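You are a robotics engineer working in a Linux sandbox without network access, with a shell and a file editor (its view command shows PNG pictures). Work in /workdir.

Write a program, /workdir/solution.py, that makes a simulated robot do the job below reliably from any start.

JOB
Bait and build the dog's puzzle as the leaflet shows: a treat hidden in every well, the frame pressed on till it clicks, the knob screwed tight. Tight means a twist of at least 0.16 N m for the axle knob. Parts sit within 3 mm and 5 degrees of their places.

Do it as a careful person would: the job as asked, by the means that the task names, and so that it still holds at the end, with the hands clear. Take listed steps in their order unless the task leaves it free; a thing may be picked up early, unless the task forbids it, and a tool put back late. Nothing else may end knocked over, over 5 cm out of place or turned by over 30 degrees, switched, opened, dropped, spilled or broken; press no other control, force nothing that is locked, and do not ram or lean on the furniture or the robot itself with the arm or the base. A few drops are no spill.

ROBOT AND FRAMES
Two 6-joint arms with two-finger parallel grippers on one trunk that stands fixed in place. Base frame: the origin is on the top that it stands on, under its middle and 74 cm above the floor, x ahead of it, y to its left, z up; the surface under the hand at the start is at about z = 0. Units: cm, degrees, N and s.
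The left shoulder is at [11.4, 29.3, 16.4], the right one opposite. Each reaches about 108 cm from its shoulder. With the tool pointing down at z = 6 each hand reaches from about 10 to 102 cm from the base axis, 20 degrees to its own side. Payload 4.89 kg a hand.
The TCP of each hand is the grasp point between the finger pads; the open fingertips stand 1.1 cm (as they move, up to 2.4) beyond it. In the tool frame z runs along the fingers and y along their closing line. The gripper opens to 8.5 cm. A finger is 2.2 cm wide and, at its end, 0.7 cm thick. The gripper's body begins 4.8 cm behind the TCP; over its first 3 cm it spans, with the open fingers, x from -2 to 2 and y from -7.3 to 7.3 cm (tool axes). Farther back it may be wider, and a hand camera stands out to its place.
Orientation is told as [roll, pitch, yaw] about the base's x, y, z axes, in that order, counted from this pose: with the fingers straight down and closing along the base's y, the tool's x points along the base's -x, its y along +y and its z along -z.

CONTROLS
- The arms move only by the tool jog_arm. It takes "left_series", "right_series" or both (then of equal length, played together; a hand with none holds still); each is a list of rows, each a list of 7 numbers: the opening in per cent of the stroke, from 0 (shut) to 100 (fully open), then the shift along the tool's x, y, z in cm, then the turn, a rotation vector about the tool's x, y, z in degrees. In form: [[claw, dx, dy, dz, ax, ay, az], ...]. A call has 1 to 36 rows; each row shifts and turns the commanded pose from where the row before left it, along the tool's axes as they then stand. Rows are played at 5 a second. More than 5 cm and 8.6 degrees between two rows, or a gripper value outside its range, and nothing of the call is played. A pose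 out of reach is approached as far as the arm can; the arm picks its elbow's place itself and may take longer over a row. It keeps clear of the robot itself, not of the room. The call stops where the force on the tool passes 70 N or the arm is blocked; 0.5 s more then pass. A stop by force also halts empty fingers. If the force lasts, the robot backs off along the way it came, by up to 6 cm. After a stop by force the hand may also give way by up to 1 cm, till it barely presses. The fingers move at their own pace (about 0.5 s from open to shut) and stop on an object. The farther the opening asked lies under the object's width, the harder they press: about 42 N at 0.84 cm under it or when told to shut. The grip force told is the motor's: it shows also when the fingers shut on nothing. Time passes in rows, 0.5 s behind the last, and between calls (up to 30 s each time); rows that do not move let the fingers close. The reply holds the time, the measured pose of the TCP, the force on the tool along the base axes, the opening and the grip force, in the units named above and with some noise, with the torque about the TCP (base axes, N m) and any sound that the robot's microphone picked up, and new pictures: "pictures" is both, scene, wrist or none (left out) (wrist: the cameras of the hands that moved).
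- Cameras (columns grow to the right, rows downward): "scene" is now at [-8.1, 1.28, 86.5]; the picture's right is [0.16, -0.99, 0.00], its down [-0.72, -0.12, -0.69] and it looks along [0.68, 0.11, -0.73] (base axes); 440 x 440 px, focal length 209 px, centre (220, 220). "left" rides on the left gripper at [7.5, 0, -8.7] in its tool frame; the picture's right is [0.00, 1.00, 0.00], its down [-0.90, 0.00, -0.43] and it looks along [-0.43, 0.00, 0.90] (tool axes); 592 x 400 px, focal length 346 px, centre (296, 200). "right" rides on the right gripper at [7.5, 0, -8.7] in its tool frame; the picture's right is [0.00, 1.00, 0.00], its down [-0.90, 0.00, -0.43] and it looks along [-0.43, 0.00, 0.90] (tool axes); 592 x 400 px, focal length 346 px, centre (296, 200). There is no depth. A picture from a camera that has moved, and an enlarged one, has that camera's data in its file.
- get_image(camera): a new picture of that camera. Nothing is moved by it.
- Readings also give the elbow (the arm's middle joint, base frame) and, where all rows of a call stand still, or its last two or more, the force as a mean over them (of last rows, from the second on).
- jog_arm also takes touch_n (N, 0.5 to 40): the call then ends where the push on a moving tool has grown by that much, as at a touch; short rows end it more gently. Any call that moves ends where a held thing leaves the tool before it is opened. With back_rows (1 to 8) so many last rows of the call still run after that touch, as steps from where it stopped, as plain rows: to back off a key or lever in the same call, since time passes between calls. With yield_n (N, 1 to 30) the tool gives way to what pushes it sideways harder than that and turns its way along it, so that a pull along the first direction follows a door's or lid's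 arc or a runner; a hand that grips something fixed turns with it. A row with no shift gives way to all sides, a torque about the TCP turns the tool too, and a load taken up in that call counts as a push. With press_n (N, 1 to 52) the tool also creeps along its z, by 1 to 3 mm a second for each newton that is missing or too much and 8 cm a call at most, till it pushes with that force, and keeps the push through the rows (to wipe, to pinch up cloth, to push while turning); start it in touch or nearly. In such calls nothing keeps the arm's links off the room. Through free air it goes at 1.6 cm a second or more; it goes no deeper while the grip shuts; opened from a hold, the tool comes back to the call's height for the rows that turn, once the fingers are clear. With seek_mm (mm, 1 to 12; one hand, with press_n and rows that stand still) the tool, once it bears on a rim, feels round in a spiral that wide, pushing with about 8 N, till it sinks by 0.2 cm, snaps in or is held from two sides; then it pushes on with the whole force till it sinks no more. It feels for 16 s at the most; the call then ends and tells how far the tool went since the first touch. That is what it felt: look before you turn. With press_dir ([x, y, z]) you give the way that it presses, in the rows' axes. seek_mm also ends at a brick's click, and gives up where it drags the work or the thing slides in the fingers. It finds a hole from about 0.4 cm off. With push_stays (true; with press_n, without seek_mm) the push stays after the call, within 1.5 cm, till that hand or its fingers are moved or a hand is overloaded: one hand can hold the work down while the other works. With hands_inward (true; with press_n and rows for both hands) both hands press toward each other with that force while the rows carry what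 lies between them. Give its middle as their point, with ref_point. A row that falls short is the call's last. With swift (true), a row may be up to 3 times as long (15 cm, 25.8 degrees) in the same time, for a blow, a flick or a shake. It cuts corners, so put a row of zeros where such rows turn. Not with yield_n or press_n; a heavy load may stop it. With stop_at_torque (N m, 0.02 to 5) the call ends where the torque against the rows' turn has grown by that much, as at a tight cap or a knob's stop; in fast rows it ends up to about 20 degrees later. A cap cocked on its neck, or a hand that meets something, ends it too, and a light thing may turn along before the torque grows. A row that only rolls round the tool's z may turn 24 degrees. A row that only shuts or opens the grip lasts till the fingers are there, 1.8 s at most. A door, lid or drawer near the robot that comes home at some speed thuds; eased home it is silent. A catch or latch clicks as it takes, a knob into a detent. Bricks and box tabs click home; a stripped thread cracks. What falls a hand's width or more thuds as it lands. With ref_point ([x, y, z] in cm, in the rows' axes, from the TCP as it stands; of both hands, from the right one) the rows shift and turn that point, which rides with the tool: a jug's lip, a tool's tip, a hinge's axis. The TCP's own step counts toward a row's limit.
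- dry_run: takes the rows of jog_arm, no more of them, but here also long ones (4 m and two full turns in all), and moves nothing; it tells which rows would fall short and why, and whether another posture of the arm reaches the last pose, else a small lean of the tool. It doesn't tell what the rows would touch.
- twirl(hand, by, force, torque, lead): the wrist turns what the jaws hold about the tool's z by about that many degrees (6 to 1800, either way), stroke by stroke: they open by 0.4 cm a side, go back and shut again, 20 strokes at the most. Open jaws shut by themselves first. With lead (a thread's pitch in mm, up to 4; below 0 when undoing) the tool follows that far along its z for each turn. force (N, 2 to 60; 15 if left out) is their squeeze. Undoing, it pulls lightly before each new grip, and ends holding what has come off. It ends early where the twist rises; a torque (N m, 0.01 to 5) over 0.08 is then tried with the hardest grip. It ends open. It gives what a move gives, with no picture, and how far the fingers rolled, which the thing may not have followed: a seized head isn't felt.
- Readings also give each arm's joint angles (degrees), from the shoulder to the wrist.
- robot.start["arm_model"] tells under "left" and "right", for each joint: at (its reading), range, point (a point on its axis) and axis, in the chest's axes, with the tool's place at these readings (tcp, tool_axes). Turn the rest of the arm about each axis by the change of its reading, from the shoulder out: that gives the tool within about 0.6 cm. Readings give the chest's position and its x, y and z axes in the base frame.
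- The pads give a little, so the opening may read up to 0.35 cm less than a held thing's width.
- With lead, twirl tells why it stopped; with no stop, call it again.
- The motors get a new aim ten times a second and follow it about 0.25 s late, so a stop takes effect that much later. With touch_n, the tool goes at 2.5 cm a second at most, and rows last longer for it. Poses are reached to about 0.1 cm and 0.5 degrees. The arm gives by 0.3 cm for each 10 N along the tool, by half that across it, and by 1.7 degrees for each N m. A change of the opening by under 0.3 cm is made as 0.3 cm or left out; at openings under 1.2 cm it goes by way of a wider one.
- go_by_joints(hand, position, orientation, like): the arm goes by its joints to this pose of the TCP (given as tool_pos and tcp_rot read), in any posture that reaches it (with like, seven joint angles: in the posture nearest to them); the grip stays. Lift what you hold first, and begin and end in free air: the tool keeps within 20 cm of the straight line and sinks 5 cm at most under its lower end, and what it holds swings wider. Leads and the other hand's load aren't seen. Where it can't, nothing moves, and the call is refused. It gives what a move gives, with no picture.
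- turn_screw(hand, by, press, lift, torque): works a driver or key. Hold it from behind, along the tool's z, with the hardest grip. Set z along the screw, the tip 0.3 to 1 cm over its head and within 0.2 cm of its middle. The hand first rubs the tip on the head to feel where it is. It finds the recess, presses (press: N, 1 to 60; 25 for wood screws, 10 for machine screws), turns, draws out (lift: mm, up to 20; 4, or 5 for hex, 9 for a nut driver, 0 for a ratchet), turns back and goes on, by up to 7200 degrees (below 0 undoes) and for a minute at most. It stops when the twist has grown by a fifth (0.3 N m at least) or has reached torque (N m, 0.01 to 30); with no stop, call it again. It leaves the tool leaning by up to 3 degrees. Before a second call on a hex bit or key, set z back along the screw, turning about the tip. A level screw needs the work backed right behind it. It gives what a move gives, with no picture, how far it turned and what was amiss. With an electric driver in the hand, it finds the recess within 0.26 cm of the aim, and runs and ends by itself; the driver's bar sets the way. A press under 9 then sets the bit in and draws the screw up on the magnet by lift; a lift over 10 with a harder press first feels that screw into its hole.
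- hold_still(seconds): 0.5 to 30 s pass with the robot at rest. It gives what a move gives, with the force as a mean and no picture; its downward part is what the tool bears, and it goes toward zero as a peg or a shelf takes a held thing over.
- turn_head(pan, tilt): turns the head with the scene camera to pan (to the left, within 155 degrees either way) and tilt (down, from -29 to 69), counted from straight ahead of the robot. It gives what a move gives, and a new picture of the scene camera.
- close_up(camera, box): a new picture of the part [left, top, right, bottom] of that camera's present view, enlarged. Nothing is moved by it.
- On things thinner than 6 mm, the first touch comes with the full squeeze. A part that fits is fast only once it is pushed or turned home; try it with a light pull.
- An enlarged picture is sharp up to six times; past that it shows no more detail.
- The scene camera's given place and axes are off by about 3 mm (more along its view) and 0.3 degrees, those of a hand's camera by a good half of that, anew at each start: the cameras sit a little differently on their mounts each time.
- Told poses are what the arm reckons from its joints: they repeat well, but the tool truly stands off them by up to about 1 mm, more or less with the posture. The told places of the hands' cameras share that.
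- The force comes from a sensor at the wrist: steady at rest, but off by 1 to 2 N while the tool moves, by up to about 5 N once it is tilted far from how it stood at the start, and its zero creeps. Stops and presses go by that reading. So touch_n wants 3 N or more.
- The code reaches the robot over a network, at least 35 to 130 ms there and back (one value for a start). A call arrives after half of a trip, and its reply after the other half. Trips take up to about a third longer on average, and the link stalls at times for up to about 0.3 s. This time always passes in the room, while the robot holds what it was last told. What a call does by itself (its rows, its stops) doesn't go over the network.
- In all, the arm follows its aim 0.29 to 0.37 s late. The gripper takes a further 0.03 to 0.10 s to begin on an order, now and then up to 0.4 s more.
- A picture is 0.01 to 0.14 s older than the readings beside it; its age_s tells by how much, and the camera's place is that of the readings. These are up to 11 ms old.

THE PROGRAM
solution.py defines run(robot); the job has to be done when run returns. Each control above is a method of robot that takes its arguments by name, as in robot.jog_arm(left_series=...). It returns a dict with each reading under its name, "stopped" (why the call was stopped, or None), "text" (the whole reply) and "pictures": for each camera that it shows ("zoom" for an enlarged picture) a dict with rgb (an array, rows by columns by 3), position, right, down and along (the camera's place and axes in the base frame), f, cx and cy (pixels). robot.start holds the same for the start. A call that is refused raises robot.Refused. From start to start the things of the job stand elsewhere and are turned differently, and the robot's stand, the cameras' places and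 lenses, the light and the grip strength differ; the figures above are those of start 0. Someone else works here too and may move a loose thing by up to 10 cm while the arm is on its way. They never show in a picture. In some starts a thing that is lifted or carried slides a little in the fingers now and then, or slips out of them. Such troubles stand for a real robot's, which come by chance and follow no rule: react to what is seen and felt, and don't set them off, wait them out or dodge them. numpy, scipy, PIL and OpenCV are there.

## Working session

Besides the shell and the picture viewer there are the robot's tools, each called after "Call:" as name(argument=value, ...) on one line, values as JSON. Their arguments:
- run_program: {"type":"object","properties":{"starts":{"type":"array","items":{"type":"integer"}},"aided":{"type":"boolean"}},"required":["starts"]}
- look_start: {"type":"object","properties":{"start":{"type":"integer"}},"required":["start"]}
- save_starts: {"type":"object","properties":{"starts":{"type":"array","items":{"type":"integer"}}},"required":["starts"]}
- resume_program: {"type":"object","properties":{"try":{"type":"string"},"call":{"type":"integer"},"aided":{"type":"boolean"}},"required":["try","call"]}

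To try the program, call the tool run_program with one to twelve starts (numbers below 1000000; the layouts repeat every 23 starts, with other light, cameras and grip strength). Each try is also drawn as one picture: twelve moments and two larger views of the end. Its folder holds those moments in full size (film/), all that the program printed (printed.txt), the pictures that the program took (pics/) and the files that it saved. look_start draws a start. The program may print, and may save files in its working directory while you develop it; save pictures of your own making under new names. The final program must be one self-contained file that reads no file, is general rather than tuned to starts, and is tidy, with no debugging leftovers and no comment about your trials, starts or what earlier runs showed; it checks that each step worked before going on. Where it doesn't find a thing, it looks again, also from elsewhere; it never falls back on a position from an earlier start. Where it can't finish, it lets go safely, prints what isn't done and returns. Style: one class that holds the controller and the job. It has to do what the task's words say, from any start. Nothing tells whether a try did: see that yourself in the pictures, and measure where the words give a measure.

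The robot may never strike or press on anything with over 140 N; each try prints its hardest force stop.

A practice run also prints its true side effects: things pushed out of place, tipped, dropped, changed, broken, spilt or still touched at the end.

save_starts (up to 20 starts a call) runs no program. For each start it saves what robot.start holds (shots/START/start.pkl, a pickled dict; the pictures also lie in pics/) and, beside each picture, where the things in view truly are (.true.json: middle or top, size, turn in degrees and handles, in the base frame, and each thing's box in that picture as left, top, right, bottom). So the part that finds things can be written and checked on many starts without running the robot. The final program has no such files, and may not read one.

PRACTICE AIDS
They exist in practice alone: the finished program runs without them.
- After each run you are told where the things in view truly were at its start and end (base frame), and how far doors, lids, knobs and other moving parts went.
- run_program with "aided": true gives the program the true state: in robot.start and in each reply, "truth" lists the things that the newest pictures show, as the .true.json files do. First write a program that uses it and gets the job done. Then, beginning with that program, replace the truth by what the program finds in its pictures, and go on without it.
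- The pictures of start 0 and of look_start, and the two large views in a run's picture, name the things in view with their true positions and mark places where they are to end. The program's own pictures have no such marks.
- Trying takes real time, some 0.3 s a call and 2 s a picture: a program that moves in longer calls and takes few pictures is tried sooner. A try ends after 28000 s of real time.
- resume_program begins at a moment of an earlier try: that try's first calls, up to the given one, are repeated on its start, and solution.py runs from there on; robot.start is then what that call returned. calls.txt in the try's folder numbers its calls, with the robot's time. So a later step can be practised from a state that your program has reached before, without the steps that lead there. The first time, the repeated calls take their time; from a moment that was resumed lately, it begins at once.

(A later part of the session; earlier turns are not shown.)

```bash
cd /workdir && cat src/c_vision.py src/d_find.py
```

```text
    # ------------------------------------------------------------------ pictures

    @staticmethod
    def project(view, points):
        seen = carry(view["to_camera"], points)
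        return view["centre"] + view["f"] * seen[..., :2] / np.maximum(seen[..., 2:], 0.5)

    @staticmethod
    def sample(image, pixels):
        maps = (pixels.reshape(len(pixels), -1, 2) - 0.5).astype(np.float32)
        values = cv2.remap(image, maps, None, cv2.INTER_LINEAR)
        return values.reshape(pixels.shape[:-1] + image.shape[2:])

    def paint(self, mask, view, points, value):
        hull = cv2.convexHull(self.project(view, points).astype(np.float32))
        cv2.fillConvexPoly(mask, np.round(hull - 0.5).astype(np.int32), value)

    def develop(self, picture, camera):
        """A view: the picture's redness, yellowness and brightness, and its true camera pose."""
        told = shift(*picture["position"])
        told[:3, :3] = np.c_[picture["right"], picture["down"], picture["along"]]
        pose = told @ self.mount[camera]
        light = np.log(cv2.GaussianBlur(picture["rgb"].astype(np.float32), (0, 0), 0.8) + 8)
        red, green, blue = np.moveaxis(light - self.grey[camera], -1, 0).astype(np.float32)
        view = {"told": told, "pose": pose, "to_camera": inverse(pose),
                "f": picture["f"], "centre": np.array([picture["cx"], picture["cy"]]),
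                "colour": np.dstack([red - green, green - blue, green])}
        free = np.zeros(green.shape, np.float32)
        free[1:-1, 1:-1] = 1
        view["carrier"] = np.eye(4) if camera == "scene" else self.tool(camera)
        if camera != "scene":
            for middle, half in self.finger_boxes(self.now[camera + "_width"] + 0.1):
                self.paint(free, view, carry(view["carrier"], middle + (half + 0.1) * CORNERS), 0)
        view["free"] = cv2.erode(free, np.ones((5, 5)))
        return view

    def look(self, camera=None):
        camera = camera or self.hand
        self.rest()
        picture = self.robot.get_image(camera=camera)["pictures"][camera]
        self.wide[camera] = self.develop(picture, camera)
        return self.wide[camera]

    def zoom(self, kind, pose, margin, camera=None):
        """An enlarged view of a part and a margin around it."""
        camera = camera or self.hand
        self.rest()
        wide = self.wide[camera]
        if camera != "scene":
            pose = wide["carrier"] @ inverse(self.tool()) @ pose
        points = carry(pose, np.vstack(PIECES[kind]))[:, None] + 0.7 * margin * CORNERS
        pixels = self.project(wide, points.reshape(-1, 3))
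        low = np.clip(pixels.min(0), 0, 2 * wide["centre"] - 40)
        high = np.clip(pixels.max(0), low + 40, 2 * wide["centre"])
        reply = self.robot.close_up(camera=camera, box=[int(edge) for edge in (*low, *high)])
        return self.develop(reply["pictures"]["zoom"], camera)

    def without(self, view, parts):
        """The view with these parts blanked out."""
        free = view["free"].copy()
        for part in parts:
            for piece in MASKS[part.kind]:
                points = (piece[:, None] + 0.12 * CORNERS).reshape(-1, 3)
                self.paint(free, view, carry(part.pose, points), 0)
        return dict(view, free=free)

    def balance(self, view, camera):
        """Takes the mat as the grey by which this camera's colours are judged."""
        grid = np.array(list(product(range(-15, 16), range(-42, 43), [0])), float)
        pixels = self.project(view, carry(self.mat, grid[np.abs(grid[:, 1]) > 17]))
        seen = self.sample(view["free"], pixels) > 0.5
        red, yellow, bright = np.median(self.sample(view["colour"], pixels)[seen], axis=0)
        self.grey[camera] = self.grey[camera] + bright + [red, 0, -yellow]
        view["colour"] -= np.float32([red, yellow, bright])

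    def likeness(self, kind, colour):
        """How much each colour in the hand's camera is that of the part: 1 for fully."""
        red, yellow, bright = np.moveaxis(colour, -1, 0)

        def ramp(value, none, full):
            return np.clip((value - none) / (full - none), 0, 1)

        # To an overexposed camera a treat's top is yellow, and only a cup's hollows are orange.
        ceiling = np.log(255) - self.grey[self.hand][0]
        glare = ramp(ceiling, 0.65, 0.5)
        if kind == "treat":
            burnt = 0.7 * glare * (red + bright > ceiling) * ramp(yellow, 0.48, 0.58)
            return np.maximum(ramp(red + yellow, 0.6, 1.0) * ramp(red - 0.3 * yellow, 0.0, 0.08)
                              * ramp(red - 0.8 * yellow, 0.06, -0.02), burnt)
        if kind == "slider":
            return ramp(red, 0.0, 0.14) * ramp(yellow, -0.08, -0.28)
        if kind == "cone":
            return ramp(red, 0.0, -0.12) * ramp(yellow, -0.05, -0.2)
        if kind == "frame":
            return ramp(red, -0.08, -0.25) * ramp(np.abs(yellow) + 0.45 * red, 0.05, -0.03)
        if kind == "lid":
            return ramp(red, -0.04, -0.18) * ramp(yellow + 0.45 * red, -0.03, 0.07)
        if kind == "yellow cup":
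            return ramp(yellow - 2.2 * red, 0.15, 0.35) * ramp(red, -0.15, -0.08)
        if kind == "orange cup":
            return (ramp(red - 0.28 * yellow + 0.19 * bright, 0.18, 0.31)
                    * ramp(yellow - 0.25 * red, 0.03, 0.1) * (1 + 2 * glare))
        if kind == "pin":
            return ramp(red - 1.6 * np.abs(yellow), 0.15, 0.35)
        plain = ramp(np.abs(red) + np.abs(yellow), 0.42, 0.25)
        if kind == "knob":
            return plain * ramp(bright, 0.35, -0.9)
        return plain * ramp(bright, 0.1, 0.5) * ramp(yellow, 0.35, 0.08)

    def has_colour(self, part, view):
        """Whether the view shows the part's colour in its place; the black knob may gleam."""
        pixels = self.project(view, carry(part.pose, SKINS[part.kind]))
        seen = self.sample(view["free"], pixels)
        like = self.likeness(part.kind, self.sample(view["colour"], pixels))
        return (like * seen).sum() > (0.05 if part.kind == "knob" else 0.2) * seen.sum()

    # ------------------------------------------------------------------ outlines

    def edges(self, kind, pose, view):
        """Points on the part's visible edges: (places, picture normals, is on the outline)."""
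        loops = []
        for piece in PIECES[kind]:
            points = carry(pose, piece)
            pixels = self.project(view, points)
            order = cv2.convexHull(pixels.astype(np.float32), returnPoints=False)[:, 0]
            loops.append((points[order], pixels[order]))
        outlines = len(loops)
        sight = view["pose"][:3, 3] - pose[:3, 3]
        facing = sight @ pose[:3, 2] / np.linalg.norm(sight)
        rims = (RIMS if facing > 0 else UNDERSIDE_RIMS).get(kind, []) if abs(facing) > 0.3 else []
        tops = [(np.sign(facing) * points[:, 2]).max() for points in PIECES[kind] + rims]
        loops += [(carry(pose, rim), self.project(view, carry(pose, rim))) for rim in rims]
        sides = []
        for points, pixels in loops:
            run = np.r_[pixels[1:], pixels[:1]] - pixels
            length = np.hypot(*run.T) + 1e-9
            sides.append((length, run[:, ::-1] * [1, -1] / length[:, None]))
        spacing = max(sum(length.sum() for length, _ in sides) / 240, 2.0)
        found = []
        for index, ((points, _), (length, normals)) in enumerate(zip(loops, sides)):
            along = np.interp(np.arange(0, length.sum(), spacing), np.r_[0, length.cumsum()],
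                              np.arange(len(length) + 1))
            side, share = along.astype(int) % len(length), (along % 1)[:, None]
            places = points[side] * (1 - share) + points[(side + 1) % len(points)] * share
            pixels, shown = self.project(view, places), np.ones(len(places), bool)
            for other in range(outlines):
                if other != index and (index < outlines or tops[other] > tops[index] + 0.4):
                    walls = sides[other][1]
                    shown &= (pixels @ walls.T - (loops[other][1] * walls).sum(1)).max(1) > 1
            found.append((places[shown], normals[side][shown],
                          np.full(shown.sum(), index < outlines)))
        return [np.concatenate(column) for column in zip(*found)]

    def match(self, kind, pose, view, reach):
        """Looks across each edge, up to `reach` cm, for the edge in the picture.

        Gives the edge points, their normals, how far off the picture's edges are (pixels)
        and how distinct they are (0 to 1).
        """
        places, normals, outer = self.edges(kind, pose, view)
        pixels = self.project(view, places)
        span = max(reach * view["f"] / np.linalg.norm(places.mean(0) - view["pose"][:3, 3]), 2.5)
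        seen = self.sample(view["free"], pixels) > 0.5
        if seen.sum() < 8:
            return places[:0], normals[:0], np.zeros(0), np.zeros(0)
        places, normals, outer, pixels = places[seen], normals[seen], outer[seen], pixels[seen]
        step = max(span / 12, 1.0)
        count = int(span / step) + 2
        offsets = np.arange(-count, count + 1) * step
        line = pixels[:, None] + offsets[None, :, None] * normals[:, None]
        aside = (normals[:, ::-1] * [1.5, -1.5])[:, None]
        colour = sum(self.sample(view["colour"], line + k * aside) for k in (-1, 0, 1)) / 3
        change = colour[:, 2:] - colour[:, :-2]
        strength = np.linalg.norm(change * [1, 1, 0.6], axis=-1)
        if kind in KINDS and kind not in PLAIN:
            like = self.likeness(kind, colour)
            leaving = np.clip(like[:, :-2] - like[:, 2:], -0.1, 0.3)
            strength *= np.where(outer[:, None], 0.5 + 5 * leaving, 1)
        free = self.sample(view["free"], line) > 0.5
        strength *= free[:, 2:] & free[:, :-2]
        before, here, after = strength[:, :-2], strength[:, 1:-1], strength[:, 2:]
        nearness = np.exp(-(offsets[2:-2] / span) ** 2)
        merit = ((here >= before) & (here > after)) * np.sqrt(here) * nearness
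        best = np.arange(len(places)), merit.argmax(1)
        before, here, after = before[best], here[best], after[best]
        peak = np.clip((after - before) / np.maximum(4 * here - 2 * (before + after), 1e-6), -1, 1)
        distinct = (merit[best] > 0) * here ** 2 / (here ** 2 + 0.04 ** 2)
        return places, normals, offsets[2:-2][best[1]] + peak * step, distinct

    def fit(self, kind, guess, views, slack, reaches=(0.8, 0.5, 0.3, 0.2, 0.12, 0.08, 0.05),
            axes=np.eye(3)):
        """Moves a guessed pose till the part's edges lie on those in the views.

        `slack` is how far the guess may be off: three shifts and three turns along `axes`.
        """
        pose, moved = guess, np.zeros(6)
        slack = np.r_[slack[:3], np.radians(slack[3:])]
        for reach in reaches:
            middle = self.middle(kind, pose)
            normal, pull = np.eye(6), -moved
            for view in views:
                places, normals, off, weight = self.match(kind, pose, view, reach)
                seen = carry(view["to_camera"], places)
                way = np.c_[normals, -(normals * seen[:, :2]).sum(1) / seen[:, 2]]
                way = way @ view["pose"][:3, :3].T
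                rows = np.c_[way @ axes, np.cross(places - middle, way) @ axes] * slack
                pixel = seen[:, 2] / view["f"]
                spread = np.maximum(0.4 * reach, 0.7 * pixel)
                weight = weight / (spread ** 2 + (off * pixel) ** 2) / 4
                normal += rows.T @ (rows * weight[:, None])
                pull += rows.T @ (off * pixel * weight)
            step = np.linalg.solve(normal, pull)
            moved += step
            step = step * slack
            pose = shift(*axes @ step[:3]) @ turned_about(pose, middle, np.degrees(axes @ step[3:]))
        return pose

    def agreement(self, kind, pose, views):
        """The share of the part's edges that the views show where this pose has them."""
        shares = []
        for view in views:
            places, _, off, distinct = self.match(kind, pose, view, 0.1)
            if not len(places):
                return 0.0
            scale = view["f"] / np.linalg.norm(places.mean(0) - view["pose"][:3, 3])
            shares.append(np.mean(distinct * np.exp(-(off / max(0.045 * scale, 1.3)) ** 2)))
        return float(np.mean(shares))

    def evidence(self, part, views):
        """Ranks fits that show different sides of a part: the more edges agree, the better."""
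        places = np.vstack([self.edges(part.kind, part.pose, view)[0] for view in views])
        length = np.minimum(np.linalg.norm(np.diff(places, axis=0), axis=1), 0.5).sum()
        sunk = min(self.ground(places).min(), BASE_TOP + WELL_FLOOR) - 0.3 - self.lowest(*part[:2])
        return (part.score - 0.4 - max(sunk, 0)) * length

    def best_fit(self, kind, guesses, views, slack, axes=np.eye(3)):
        """The best of the fits from several guesses and from poses scattered around the best."""
        def rated(guess, reaches):
            pose = self.fit(kind, guess, views, slack, reaches, axes)
            sunk = max(-0.3 - self.lowest(kind, pose), 0)
            return Part(kind, pose, self.agreement(kind, pose, views) - sunk)

        fine = (0.3, 0.2, 0.2, 0.12, 0.12, 0.08, 0.05)
        rough = sorted((rated(guess, (1.2, 0.8, 0.5, 0.3, 0.2)) for guess in guesses), key=SCORE)
        best = max((rated(part.pose, fine) for part in rough[-5:]), key=SCORE)
        scatter = np.where(np.greater(slack, [0.5] * 3 + [5] * 3), np.minimum(slack, ANYHOW), 0)
        for step in np.random.default_rng(0).normal(0, 0.4, (8 * (scatter > 0).sum(), 6)) * scatter:
            guess = turned_about(best.pose, self.middle(kind, best.pose), axes @ step[3:])
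            other = rated(shift(*axes @ step[:3]) @ guess, (0.8, 0.5) + fine)
            if other.score > best.score + 0.02:
                best = other
        return best

    @staticmethod
    def middle(kind, pose):
        return carry(pose, UP * height_of(kind) / 2)

    @staticmethod
    def lowest(kind, pose):
        return carry(pose, np.vstack(PIECES[kind]))[:, 2].min()

    # ------------------------------------------------------------------ the work place

    def find_base(self):
        """Finds the light base on its dark mat with the head's camera."""
        for head in (None, (0, 55), (25, 55), (-25, 55)):
            if head:
                self.call("turn_head", pan=head[0], tilt=head[1])
            view = self.look("scene")
            grid = np.dstack(np.meshgrid(np.arange(20.0, 85), np.arange(-42.0, 43), BASE_TOP))
            red, yellow, bright = np.moveaxis(
                self.sample(view["colour"], self.project(view, grid)), -1, 0)
            light = bright - np.abs(red) - np.abs(yellow)
            contrast = cv2.blur(light, (19, 29)) - cv2.blur(light, (25, 35))
            place = grid[np.unravel_index(contrast.argmax(), contrast.shape)]
            guesses = [shift(*place) @ turn(z=yaw) for yaw in range(-15, 16, 5)]
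< truncated lines 277-306 >
...t("base", self.base, [view], (1, 1, 0.3, 0.3, 0.3, 2))
                places, normals, off, weight = self.match("base", pose, view, 0.1)
                sightings.append((view, carry(inverse(pose), places), normals, weight,
                                  (self.project(view, places) * normals).sum(1) + off))

            def unpack(values):
                return (shift(*values[:3]) @ turn(*values[3:6]),
                        self.base @ shift(*values[6:8]) @ turn(z=values[8]))

            def misses(values):
                mount, base = unpack(values)
                found = [2 * values[:6]]
                for view, places, normals, weight, seen in sightings:
                    moved = dict(view, to_camera=inverse(view["told"] @ mount))
                    pixels = self.project(moved, carry(base, places))
                    found.append(weight * ((pixels * normals).sum(1) - seen))
                return np.concatenate(found)

            best = least_squares(misses, np.zeros(9), loss="cauchy", f_scale=0.5)
            self.mount[self.hand], self.base = unpack(best.x)
        if self.agreement("base", self.base, views) < 0.5:
            raise Unfinished("the hand's camera doesn't show the base where it should be")

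    def follow_base(self):
        """Measures the base anew from where the hand is now."""
        hidden = [part for part in self.built() if part.kind not in ("treat", "rail")]
        if self.load:
            hidden.append(Part(self.load.kind, self.tool() @ self.load.in_hand))
        views = [self.without(self.look(), hidden)]
        base = self.fit("base", self.base, views, (0.5, 0.5, 0.05, 0.05, 0.05, 1),
                        (0.4, 0.25, 0.15, 0.1, 0.05))
        if self.agreement("base", base, views) < 0.3:
            guesses = [self.base @ shift(*step) for step in product(range(-10, 11, 2), repeat=2)]
            _, base, agreement = self.best_fit("base", guesses, views, FLAT)
            if agreement < 0.3:
                raise Setback("the base isn't where it was")
        self.base = base

    def built(self):
        return [Part(part.kind, self.base @ part.pose) for part in self.placed]

    def ground(self, points):
        """The height of what lies under each point."""
        on_mat, on_base = (carry(inverse(pose), points)[..., :2] for pose in (self.mat, self.base))
        return np.select([(np.abs(on_base) < BASE_HALF).all(-1),
                          (np.abs(on_mat) < MAT_HALF).all(-1), on_mat[..., 1] < IRONING_BOARD_Y],
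                         [BASE_TOP, MAT_TOP, IRONING_BOARD_TOP], 0.0)

    # ------------------------------------------------------------------ loose parts

    @staticmethod
    def stamps(kind, yaw):
        """Weights, at three to the cm, for the part's footprint and for a band around it."""
        outline = carry(turn(z=yaw), np.vstack(PIECES[kind]))
        half = int(3 * np.abs(outline[:, :2]).max()) + 4
        inside = np.zeros((2 * half + 1,) * 2, np.uint8)
        holes = [carry(turn(z=yaw), RIMS[kind][0])] if kind in ("frame", "ring") else []
        for points, value in zip([outline] + holes, (1, 0)):
            corners = cv2.convexHull(np.round(16 * (2.8 * points[:, :2] + half)).astype(np.int32))
            cv2.fillConvexPoly(inside, corners, value, shift=4)
        around = cv2.dilate(inside, cv2.getStructuringElement(cv2.MORPH_ELLIPSE, (7, 7))) - inside
        return inside / inside.sum(), around / around.sum()

    def roundness(self, kind, view, grid):
        """How fully each point of the grid is circled by sharp edges of the part's size."""
        def colour(offset):
            return self.sample(view["colour"], self.project(view, carry(self.mat, grid + offset)))

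        slope = (colour([0.1, 0, 0]) - colour([-0.1, 0, 0])
                 + 1j * (colour([0, 0.1, 0]) - colour([0, -0.1, 0])))
        grain = (slope ** 2).sum(-1) / ((np.abs(slope) ** 2).sum(-1) + 0.15 ** 2)
        offsets = (np.arange(-6, 7) + 1j * np.arange(-6, 7)[:, None]) / 3
        band = np.abs(np.abs(offsets) - KINDS[kind].width / 2 + 0.1) < 0.35
        shares = []
        for way in (1, 1j, -1, -1j):
            arc = band & (np.abs(np.angle(offsets * way)) < 1.1)
            weights = arc * np.exp(2j * np.angle(offsets)) / arc.sum()
            shares.append(cv2.filter2D(grain.real, -1, weights.real)
                          + cv2.filter2D(grain.imag, -1, weights.imag))
        return (np.mean(shares, axis=0) + np.min(shares, axis=0)) / 2

    def spots(self, kind, view):
        """Patches on the table with the part's colour and footprint, as roughly placed parts."""
        table = np.zeros_like(view["free"])
        self.paint(table, view, carry(self.mat, TABLE), 1)
        free = table * view["free"]
        grid = np.dstack(np.meshgrid(np.arange(-114, 78) / 3, np.arange(-192, 192) / 3,
                                     KINDS[kind].level))
        pixels = self.project(view, carry(self.mat, grid))
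        like = self.sample(self.likeness(kind, view["colour"]) * free, pixels)
        seen = self.sample(free, pixels)
        yaws = range(0, KINDS[kind].symmetry, 45 if kind in PLAIN else ROUND)
        scores = []
        for yaw in yaws:
            inside, around = (
                cv2.filter2D(like, -1, stamp) / np.maximum(cv2.filter2D(seen, -1, stamp), least)
                for stamp, least in zip(self.stamps(kind, yaw), (0.8, 0.05)))
            scores.append(inside - around)
        best, turns = np.max(scores, axis=0), np.argmax(scores, axis=0)
        if kind in PLAIN:
            best = 0.4 * best + self.roundness(kind, view, grid) * np.minimum(4 * inside, 1)
        found, least = [], 0.35 if kind == "treat" else 0.2
        while best.max() > least and len(found) < KINDS[kind].count + 3:
            at = np.unravel_index(best.argmax(), best.shape)
            pose = self.mat @ shift(*grid[at][:2]) @ turn(z=yaws[turns[at]])
            found.append(Part(kind, pose, best[at]))
            best[np.linalg.norm(grid - grid[at], axis=-1) < 0.85 * np.ptp(SKINS[kind][:, 0])] = 0
        return found

    def notice(self, view):
        """Brings the list of loose parts up to date with what the view shows."""
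        for kind in KINDS:
            missing = KINDS[kind].count - sum(part.kind == kind for part in self.placed)
            hidden = [Part("easel", self.easel)]
            hidden += [part for part in self.built()
                       if part.kind == kind or {part.kind, kind} <= SWIVELS]
            if kind in PLAIN or kind == "treat":
                hidden += [part for part in self.loose + self.built()
                           if part.kind in SWIVELS and part.score > 0.3]
            if self.holder is not None and kind != "pin":
                hidden.append(Part("holder", self.holder))
            if kind in PLAIN and kind not in self.fallen:
                hidden.append(Part("base", self.base))
            found = self.spots(kind, self.without(view, hidden)) if missing else []
            found = [part for part in found
                     if not any(same_part(part, other) for other in self.mistaken)]
            kept = [part for part in self.loose if part.kind == kind and self.sample(
                view["free"], self.project(view, carry(part.pose, SKINS[kind]))).mean() < 0.9]
            known = []
            for part in sorted(found + kept, key=lambda part: -part.score):
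                if all(apart(part.pose, other.pose) > 0.8 * np.ptp(SKINS[kind][:, 1])
                       for other in known):
                    known.append(part)
            self.loose = [part for part in self.loose if part.kind != kind] + known[:missing]
            if kind == "pin" and self.holder is None and known and known[0].score > 0.5:
                self.holder = known[0].pose

    def survey(self, stations=SURVEY):
        """Looks over this hand's half of the table from high up."""
        for x, y in stations:
            self.opening[self.hand] = FULL_OPENING
            self.travel(self.mat @ shift(x, y * SIDE[self.hand], 34) @ FINGERS_DOWN @ turn(y=12))
            view = self.look()
            self.balance(view, self.hand)
            self.mat = self.fit("mat", self.mat, [view], (1, 1, 0, 0, 0, 1))
            self.notice(view)

    def hover(self, part, aside=0.0):
        """Brings the hand's camera over a part, or by so much to either side."""
        point, things = carry(part.pose, UP * KINDS[part.kind].level), self.obstacles()
        poses = [shift(*point) @ turn(z=yaw) @ shift(-1.5, side, height) @ FINGERS_DOWN
                 for height in (14, 18) for yaw in range(0, 360, 30) for side in {aside, -aside}]
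        self.opening[self.hand] = FULL_OPENING
        poses.sort(key=lambda pose: self.strain(pose) + pose[2, 3] / 8
                   + self.crowding(pose, FULL_OPENING, things, 1.5))
        self.travel(next(filter(self.reaches, poses), poses[0]))

    @staticmethod
    def tumbles(part, tilts):
        """The part's pose, turned on the spot and tipped by these tilts in all directions."""
        point = carry(part.pose, UP * KINDS[part.kind].level)
        yaws = {ROUND: [0], 45: [0, 15, 30], 180: [0, 90],
                360: [-15, 0, 15, 165, 180, 195]}[KINDS[part.kind].symmetry]
        for tilt, yaw in product(tilts, yaws):
            pose = part.pose @ turn(z=yaw)
            for way in range(0, 360, {0: 360, 90: 30, 180: 360}.get(tilt, 90)):
                yield turned_about(pose, point, tilt * (pose @ turn(z=way))[:3, 0])

    def postures(self, part, view, tilts):
        """Ways in which a part may rest on the ground, by these tilts, where the view shows it."""
        point = carry(part.pose, UP * KINDS[part.kind].level)
        upright = turned_about(part.pose, point, swing(part.pose[:3, 2], UP))
        sight = point - view["pose"][:3, 3]
        for pose in self.tumbles(Part(part.kind, upright), tilts):
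            for _ in range(2):
                points = carry(pose, SKINS[part.kind] if tilt_of(pose) > 1 else [0 * UP])
                sunk = (self.ground(points) - points[:, 2]).max()
                pose = shift(*sight / sight[2] * sunk) @ pose
            yield pose

    def squared(self, part):
        """A round part with its x axis turned up its slope, or else along the mat's."""
        if KINDS[part.kind].symmetry > ROUND:
            return part
        uphill = np.degrees(np.arctan2(part.pose[2, 1], part.pose[2, 0]))
        yaw = uphill if tilt_of(part.pose) > 4 else yaw_of(inverse(part.pose) @ self.mat)
        return part._replace(pose=part.pose @ turn(z=yaw))

    def measure(self, part):
        """The exact pose of a part that is roughly known and lies under the hand's camera."""
        kind = part.kind
        views = [self.zoom(kind, part.pose, 2.0)]
        flat = self.best_fit(kind, self.postures(part, views[0], [0]), views, FLAT)
        even = np.ptp(self.ground(carry(flat.pose, 1.2 * SKINS[kind]))) == 0
        if flat.score > (0.6 if even else 0.75) and kind not in self.fallen:
            return flat
        self.hover(part, aside=11)
        views.append(self.zoom(kind, part.pose, 2.5))

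        def likeliest(groups):
            return max((self.best_fit(kind, guesses, views, ANYHOW) for guesses in groups),
                       key=lambda fitted: self.evidence(fitted, views))

        upright, *others = (self.postures(part, views[0], tilts) for tilts in TILTS)
        best = likeliest([[part.pose, *upright]])
        if best.score < 0.7 or kind in self.fallen:
            best = likeliest([[best.pose], *others])
            best = likeliest(self.tumbles(best, tilts) for tilts in TILTS)
        tilts = (0, PIN_AT_REST) if kind == "pin" else (0,)
        flat = self.best_fit(kind, self.postures(self.squared(best), views[0], tilts), views, FLAT)
        alike = kind in TWO_SIDED or tilt_of(inverse(flat.pose) @ best.pose) < 45
        if flat.score > best.score - 0.1 * alike:
            best = flat
        return best if self.has_colour(best, views[0]) else best._replace(score=0.0)

    def trace(self, stray):
        """Searches for a part under the place where it was lost, whatever it may rest on."""
        kind, last, _ = stray
        drop = max(last[2, 3] - self.ground(last[:3, 3]), 0)
        halfway = Part(kind, shift(z=-drop / 2) @ last)
        views = []
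        for aside in (0, 9):
            self.hover(halfway, aside)
            views.append(self.zoom(kind, halfway.pose, 3.5 + drop / 2))
        guesses = [shift(x, y, -z) @ last for x, y in product((-2, 0, 2), repeat=2)
                   for z in np.linspace(0, drop, int(drop) + 2)]
        part = self.best_fit(kind, guesses, views, ANYHOW)
        if part.score < 0.3 or not self.has_colour(part, views[0]):
            return None
        self.hover(part)
        part = self.measure(part)
        middle = self.middle(kind, part.pose)
        if part.score < 0.5 or any(np.linalg.norm(self.middle(kind, other.pose) - middle) < 0.8
                                   for other in self.built() if other.kind == kind):
            return None
        self.loose = [other for other in self.loose if not same_part(other, part)]
        return part

    def locate(self, kind, around=None):
        """Finds a loose part of this kind, and leaves the nearer hand over it."""
        def promise(part):
            return (min(part.score, 0.45)
                    - 0.1 * min(sum(same_part(part, other) for other in self.tried), 1)
                    - apart(part.pose, self.base if around is None else around) / 1000)

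        if self.stray and self.stray.kind == kind:
            self.stray = self.trace(self.stray)
            if self.stray:
                return self.stray
        searches = [(hand, stations) for stations in (SURVEY, SECOND_SURVEY)
                    for hand in sorted(SIDE, key=lambda hand: hand != self.hand)]
        for _ in range(24):
            known = [part for part in self.loose if part.kind == kind]
            if not known:
                if not searches:
                    break
                hand, stations = searches.pop(0)
                self.use(hand)
                self.mistaken = [] if len(searches) == 1 else self.mistaken
                self.survey(stations)
                continue
            expected = max(known, key=promise)
            self.use("left" if expected.pose[1, 3] + 4 * SIDE[self.hand] > 0 else "right")
            self.hover(expected)
            self.notice(self.look())
            near = [part for part in self.loose if same_part(part, expected, 3)]
            if near:
                seen = max(near, key=SCORE)
                part = self.measure(seen)
                self.loose = [other for other in self.loose if other is not seen]
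                if part.score > 0.5:
                    return part
                self.mistaken.append(seen)
        raise Unfinished(f"no loose {kind} is in sight")
```

```bash
cd /workdir && cat src/e_plan.py; cat t30.py fall.py
```

```text
    # ------------------------------------------------------------------ room for the hand

    @staticmethod
    def fingertip(width):
        """How far the fingertips stand beyond the TCP at this opening."""
        return np.interp(width, (0, 1.55, 2.65, 4, 5.65, 7, 8.5),
                         (2.37, 2.41, 2.34, 2.2, 1.95, 1.61, 1.06))

    def finger_boxes(self, width):
        """The fingers as boxes in the tool's frame: (middle, half size)."""
        tip = self.fingertip(width)
        return [(np.array([0, side * (width + thick) / 2, tip - back]),
                 np.array([half_x, thick / 2, half_z]))
                for half_x, thick, back, half_z in ((1.1, 0.9, 0.4, 0.4), (1.1, 1.55, 2.3, 1.5),
                                                    (1.9, 3.1, 5.5, 1.7))
                for side in (-1, 1)]

    def obstacles(self):
        parts = self.loose + self.built() + [Part("easel", self.easel)]
        if self.holder is not None:
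            parts.append(Part("holder", self.holder))
        return np.vstack([carry(part.pose, SKINS[part.kind]) for part in parts])

    def gaps(self, pose, width, things):
        """How far the hand and its load stay from the things, and from the ground."""
        boxes = self.finger_boxes(width) + HAND_BOXES
        if self.load:
            points = carry(self.load.in_hand, SKINS[self.load.kind])
            boxes.append(((points.min(0) + points.max(0)) / 2, np.ptp(points, axis=0) / 2))
        middles, halves = (np.array(column)[:, None] for column in zip(*boxes))
        near = carry(inverse(pose), things)
        near = near[((near > (middles - halves).min(0) - 2)
                     & (near < (middles + halves).max(0) + 2)).all(1)]
        beyond = np.abs(near - middles) - halves
        beside = np.linalg.norm(np.maximum(beyond, 0), axis=-1) + np.minimum(beyond.max(-1), 0)
        hand = carry(pose, (middles + halves * LATTICE)[:-1 if self.load else None]).reshape(-1, 3)
        if self.load:
            hand = np.r_[hand, carry(pose, points) + 0.1 * UP]
        return beside.min(initial=2.0), (hand[:, 2] - self.ground(hand)).min()

    def arm_gap(self, pose, easel):
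        """How far the shoulder, the upper arm and the wrist stay from the easel."""
        side = SIDE[self.hand]
        root, wrist = np.array([6, 42 * side, 16.4]), carry(pose, -24.2 * UP)
        ahead = turn(z=self.heading(pose))[:3, 0]
        inward = side * np.cross(ahead, UP)
        link = side * np.cross(inward, pose[:3, 2])
        knuckle = wrist - 10 * link / np.linalg.norm(link)
        out, up = (knuckle - root) @ ahead, (knuckle - root)[2]
        span = np.hypot(out, up)
        lift = np.arctan2(up, out) + np.arccos(min((span ** 2 + 269.6) / (85 * span), 1))
        links = ((root, 16.5 * inward, 6.2), (knuckle, -14 * inward, 4.4),
                 (root + 13.8 * inward, 42.5 * (ahead * np.cos(lift) + UP * np.sin(lift)), 5.3))
        gaps = []
        for start, run, radius in links:
            points = carry(easel, SKINS["easel"]) - start
            share = np.clip(points @ run / (run @ run), 0, 1)
            gaps.append(np.linalg.norm(points - share[:, None] * run, axis=1).min() - radius)
        return min(gaps)

    def strain(self, pose):
        """How awkward a pose is for the wrist; about 1 for a quarter turn."""
        stance = self.stance(pose)
        twist, lean = abs(stance[5] - self.heading(pose)), np.hypot(*stance[3:5])
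        return (twist / 90) ** 2 + (lean / 20) ** 2 + 1000 * (twist > 163 or lean > 66)

    def crowding(self, pose, width, things, margin=0.5):
        """How much room a pose lacks: 0 with room to spare, 20 or more where it touches."""
        beside, below = self.gaps(pose, width, things)
        return (20 * max(1 - beside / margin, 0) + 80 * max(-beside, 0) + 200 * max(0.1 - below, 0)
                + 15 * max(1.2 - self.arm_gap(pose, self.easel), 0))

    def grips(self, kind):
        """Grips that leave the part's underside free: (cost, pose of the tool, width)."""
        shape = KINDS[kind]
        lifts = (0, 0.8) if height_of(kind) - shape.grip[1] > 1.5 else (0,)
        for lean, yaw, lift in product(range(-50, 91, 10), range(0, 360, shape.grip_step), lifts):
            side, slant = np.sign(lean), np.radians(abs(lean))
            reach = max(np.interp(abs(lean), (0, 45, 90), (1.1, 0, -0.55)),
                        min(2.2 * np.cos(slant) - shape.width / 2, 1.1) if kind == "pin" else -1)
            lower_corner = shift(side * reach, 0, shape.grip[1] + lift - 0.15 * np.sin(slant))
            yield (4 * (lean != 0) + (lean / 35) ** 2 + 15 * lift,
                   shift(shape.grip[0]) @ turn(z=yaw) @ lower_corner @ turn(y=lean)
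                   @ shift(-1.1 * side, 0, self.fingertip(shape.width)) @ FINGERS_DOWN, shape.width)

    def pinches(self, kind):
        """Grips on any two opposite sides, which serve to lay the part down in a better way."""
        for axes in (turn(), turn(z=90), turn(x=90)):
            points = carry(inverse(axes), np.vstack(PIECES[kind]))
            near, far = (points[np.abs(points[:, 1] - end) < 0.05].mean(0)
                         for end in (points[:, 1].min(), points[:, 1].max()))
            width = np.ptp(points[:, 1])
            for lean, yaw, depth in product(range(0, 360, 15), (0, 180), (0.8, 0.4)):
                grip = (axes @ shift(*(near + far) / 2) @ turn(y=lean) @ turn(z=yaw)
                        @ shift(z=self.fingertip(width) - depth) @ FINGERS_DOWN)
                if width < FULL_OPENING - 1.5:
                    yield 28 - 10 * depth + (tilt_of(grip @ FINGERS_DOWN) / 28) ** 2, grip, width

    def plan_grip(self, part, seat):
        """The best way to take a part for this seat: (the part's pose, grip, width, opening)."""
        kind, shape, things = part.kind, KINDS[part.kind], self.obstacles()
        poses = [self.squared(part).pose]
        if kind in TWO_SIDED:
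            poses.append(poses[0] @ flipped(kind))
        options = []
        for pose, (cost, grip, width) in product(poses, [*self.grips(kind), *self.pinches(kind)]):
            tool = pose @ grip
            cost += self.strain(tool) + 25 * tool[2, 1] ** 2
            cost += 30 * sum(same_grip(tool, other) for other in self.failed_grips)
            if kind == "pin" and not self.can_set(Load(kind, inverse(grip))):
                cost += 30
            elif shape.symmetry >= 180 or kind == "pin":
                cost += min([2 * self.strain(self.base @ seat @ turn(z=yaw) @ grip)
                             for yaw in range(0, 360, max(shape.symmetry, 90))] + [12])
            options += [(cost + extra, pose, grip, width, width + spare)
                        for spare, extra in ((1.5, 0), (0.7, 2))]
        best, least = None, 90
        for cost, pose, grip, width, opening in sorted(options, key=lambda option: option[0]):
            if cost >= least:
                break
            cost += max(self.crowding(pose @ grip, opening, things),
                        self.crowding(pose @ grip, width, things),
                        self.crowding(pose @ grip @ shift(z=-3.5), opening, things))
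            if cost < least and self.reaches(*(pose @ grip @ shift(z=z) for z in (-4.5, 0.7))):
                best, least = (pose, grip, width, opening), cost
        return best

    @staticmethod
    def can_set(load):
        """Whether a load is held upright enough; only the pin leaves room for a leaning hand."""
        return tilt_of(FINGERS_DOWN @ load.in_hand) < (56 if load.kind == "pin" else 7)

    def way_out(self, part):
        """A short level step that takes a part away from the things and ledges around it."""
        points = carry(part.pose, SKINS[part.kind][::7])
        floor, things = np.median(self.ground(points)), KDTree(self.obstacles())

        def tightness(step):
            around = (points + step)[:, None] + 1.5 * CORNERS
            on_mat = carry(inverse(self.mat), around)[..., :2]
            off_table = ((on_mat < TABLE[0, :2]) | (on_mat > TABLE[-1, :2])).any(-1)
            return ((self.ground(around) != floor).mean() + 3 * off_table.mean()
                    + 2 * np.exp(-things.query(points + step)[0]).mean())

        return min(circle(2.5, 0, count=16), key=lambda step: tightness(step) + tightness(step / 2))

    def free_place(self):
        """A pose of the tool that stands its load on a clear part of the mat, close by.

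        A load that is held crosswise is set on its edge, as upright as the hand can lean, so
        that it tips flat or at least onto its side. The pin is laid on its side.
        """
        kind, in_hand = self.load
        here, grip, things = self.tool() @ in_hand, inverse(in_hand), self.obstacles()
        opening, lean = self.reading("width") + 1.3, swing(UP, -grip[:3, 2])
        askew = np.linalg.norm(lean) + 1e-9
        tipped = turn(*-lean / askew * (PIN_AT_REST if kind == "pin" else max(askew - 55, 0)))
        fingers = [middle + half * CORNERS for middle, half in self.finger_boxes(opening)]
        low = min(self.lowest(kind, tipped), carry(tipped @ grip, fingers)[..., 2].min() - 0.1)
        tipped = shift(z=-low) @ tipped

        def awkwardness(pose):
            return (self.strain(pose @ tipped @ grip)
                    + (kind in SWIVELS) * min(self.strain(pose @ FINGERS_DOWN), 4))

        places = [self.mat @ shift(x, y) for x in range(-10, 15, 2) for y in range(-40, 41, 2)]
        places.sort(key=lambda at: apart(at, here) + 3 * max(-SIDE[self.hand] * at[1, 3], 0))
        for margin, place in product((2.0, 1.0), places):
            poses = [place @ turn(z=yaw) for yaw in range(0, 360, 30)]
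            for pose in sorted(poses, key=awkwardness)[:7]:
                tool = pose @ tipped @ grip
                points = np.vstack([carry(at, SKINS[kind][::7]) for at in (pose, pose @ tipped)])
                if ((self.ground(points[:, None] + margin * CORNERS) == MAT_TOP).all()
                        and self.crowding(tool, opening, things, margin) < 1
                        and self.reaches(shift(z=3) @ tool, tool)):
                    return tool
        raise Unfinished(f"there is no room on the mat for the {kind}")

from fall import *
def fmt(a):
    u = a @ FINGERS_DOWN
    return '<%.1f %.1f %.1f y%.0f t%.0f>' % (*a[:3, 3], yaw_of(u), tilt_of(u))
seen=set()
for c in cases(sys.argv[1]):
    if not c['truth']: continue
    key=(c['kind'],tuple(np.round(c['truth']['centre'])))
    e=err(c,c['pose'])
    if key in seen or e[0]>2.2 or c['who']!='measure' and e[0]>.3: continue
    if c['truth']['tilt']<3 and (c['kind'],0) in seen: continue
    seen.add(key); seen.add((c['kind'],c['truth']['tilt']))
    b,vs=opened(c); k=c['kind']; part=Part(k,c['pose']); b.failed_grips=[]; b.reaches=lambda *a:True
    if e[0]>.45 or e[1]>5:
        q=list(vs); b.zoom=lambda *a:q.pop(0); b.hover=lambda *a,**k:None; b.fallen={k}; part=b.measure(part)
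    b.loose=[p for p in b.loose if not same_part(p,part,7 if KINDS[k].count==1 else 3)]
    t=time.time(); plan=b.plan_grip(part,shift(*PIN_HOLE,-1 if k=='pin' else 0)); t=time.time()-t; o=''
    if plan:
        pose,grip,w,op=plan; o='tool %s rel %.0f w %.1f %.1f roll %.0f crowd %.0f'%(fmt(pose@grip),tilt_of(grip@FINGERS_DOWN),w,op,np.degrees(np.arcsin((pose@grip)[2,1])),b.crowding(pose@grip,op,b.obstacles()))
        b.load=Load(k,inverse(grip)); b.tool=lambda *a:pose@grip; b.now[b.hand+'_width']=w
        if not b.can_set(b.load):
            t2=time.time(); f=b.free_place(); o+=' -> %s part tilt %.0f low %.1f %.1fs'%(fmt(f),tilt_of(f@inverse(grip)),b.lowest(k,f@inverse(grip)),time.time()-t2)
    print(c['d'][-2:],k,c['ns'],c['truth']['centre'],round(tilt_of(part.pose)),'%.1fs'%t,o,flush=True)
from ov import *
def cases(pat='*'):
    for f in sorted(glob.glob(f'keep/fall_{pat}.pkl')):
        for c in pickle.load(open(f,'rb')): yield c
def mk(st):
    b=PuzzleBuilder.__new__(PuzzleBuilder); b.__dict__.update(pickle.loads(st))
    for k in('loose','placed','mistaken','tried'): setattr(b,k,[Part(*p) for p in getattr(b,k)])
    b.load=b.load and Load(*b.load); b.stray=b.stray and Part(*b.stray); return b
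def opened(c):
    vs=[]
    for p,st in zip(c['pics'],c['states']):
        p['rgb']=cv2.imdecode(p['png'],1); b=mk(st); vs.append(b.develop(p,b.hand)); vs[-1]['rgb']=p['rgb']
    return b,vs
def err(c,pose):
    t=tilt_of(pose); T=c['truth']['tilt']
    if c['kind'] in TWO_SIDED: t,T=min(t,180-t),min(T,180-T)
    m=carry(pose,[0.3*(c['kind'] in SWIVELS),0,height_of(c['kind'])/2])
    return np.linalg.norm(m-c['truth']['centre']),abs(t-T)
def show(b,view,kind,pose,label,W=370):
    im=view['rgb']; k=min(W/im.shape[1],W/1.48/im.shape[0]); im=cv2.resize(im,None,fx=k,fy=k,interpolation=cv2.INTER_AREA); im=(255*(im/255.)**.75).astype(np.uint8)
    for u in b.project(view,b.edges(kind,pose,view)[0]): cv2.circle(im,tuple(int((a*k-.5)*16) for a in u),9,(255,0,255) if kind in('treat','orange cup','yellow cup','lid','base','ring') else (0,255,0),-1,cv2.LINE_AA,4)
    c=np.zeros((int(W/1.48)+1,W,3),np.uint8); c[:im.shape[0],:im.shape[1]]=im; cv2.putText(c,label,(3,13),0,.45,(0,255,255)); return c
```

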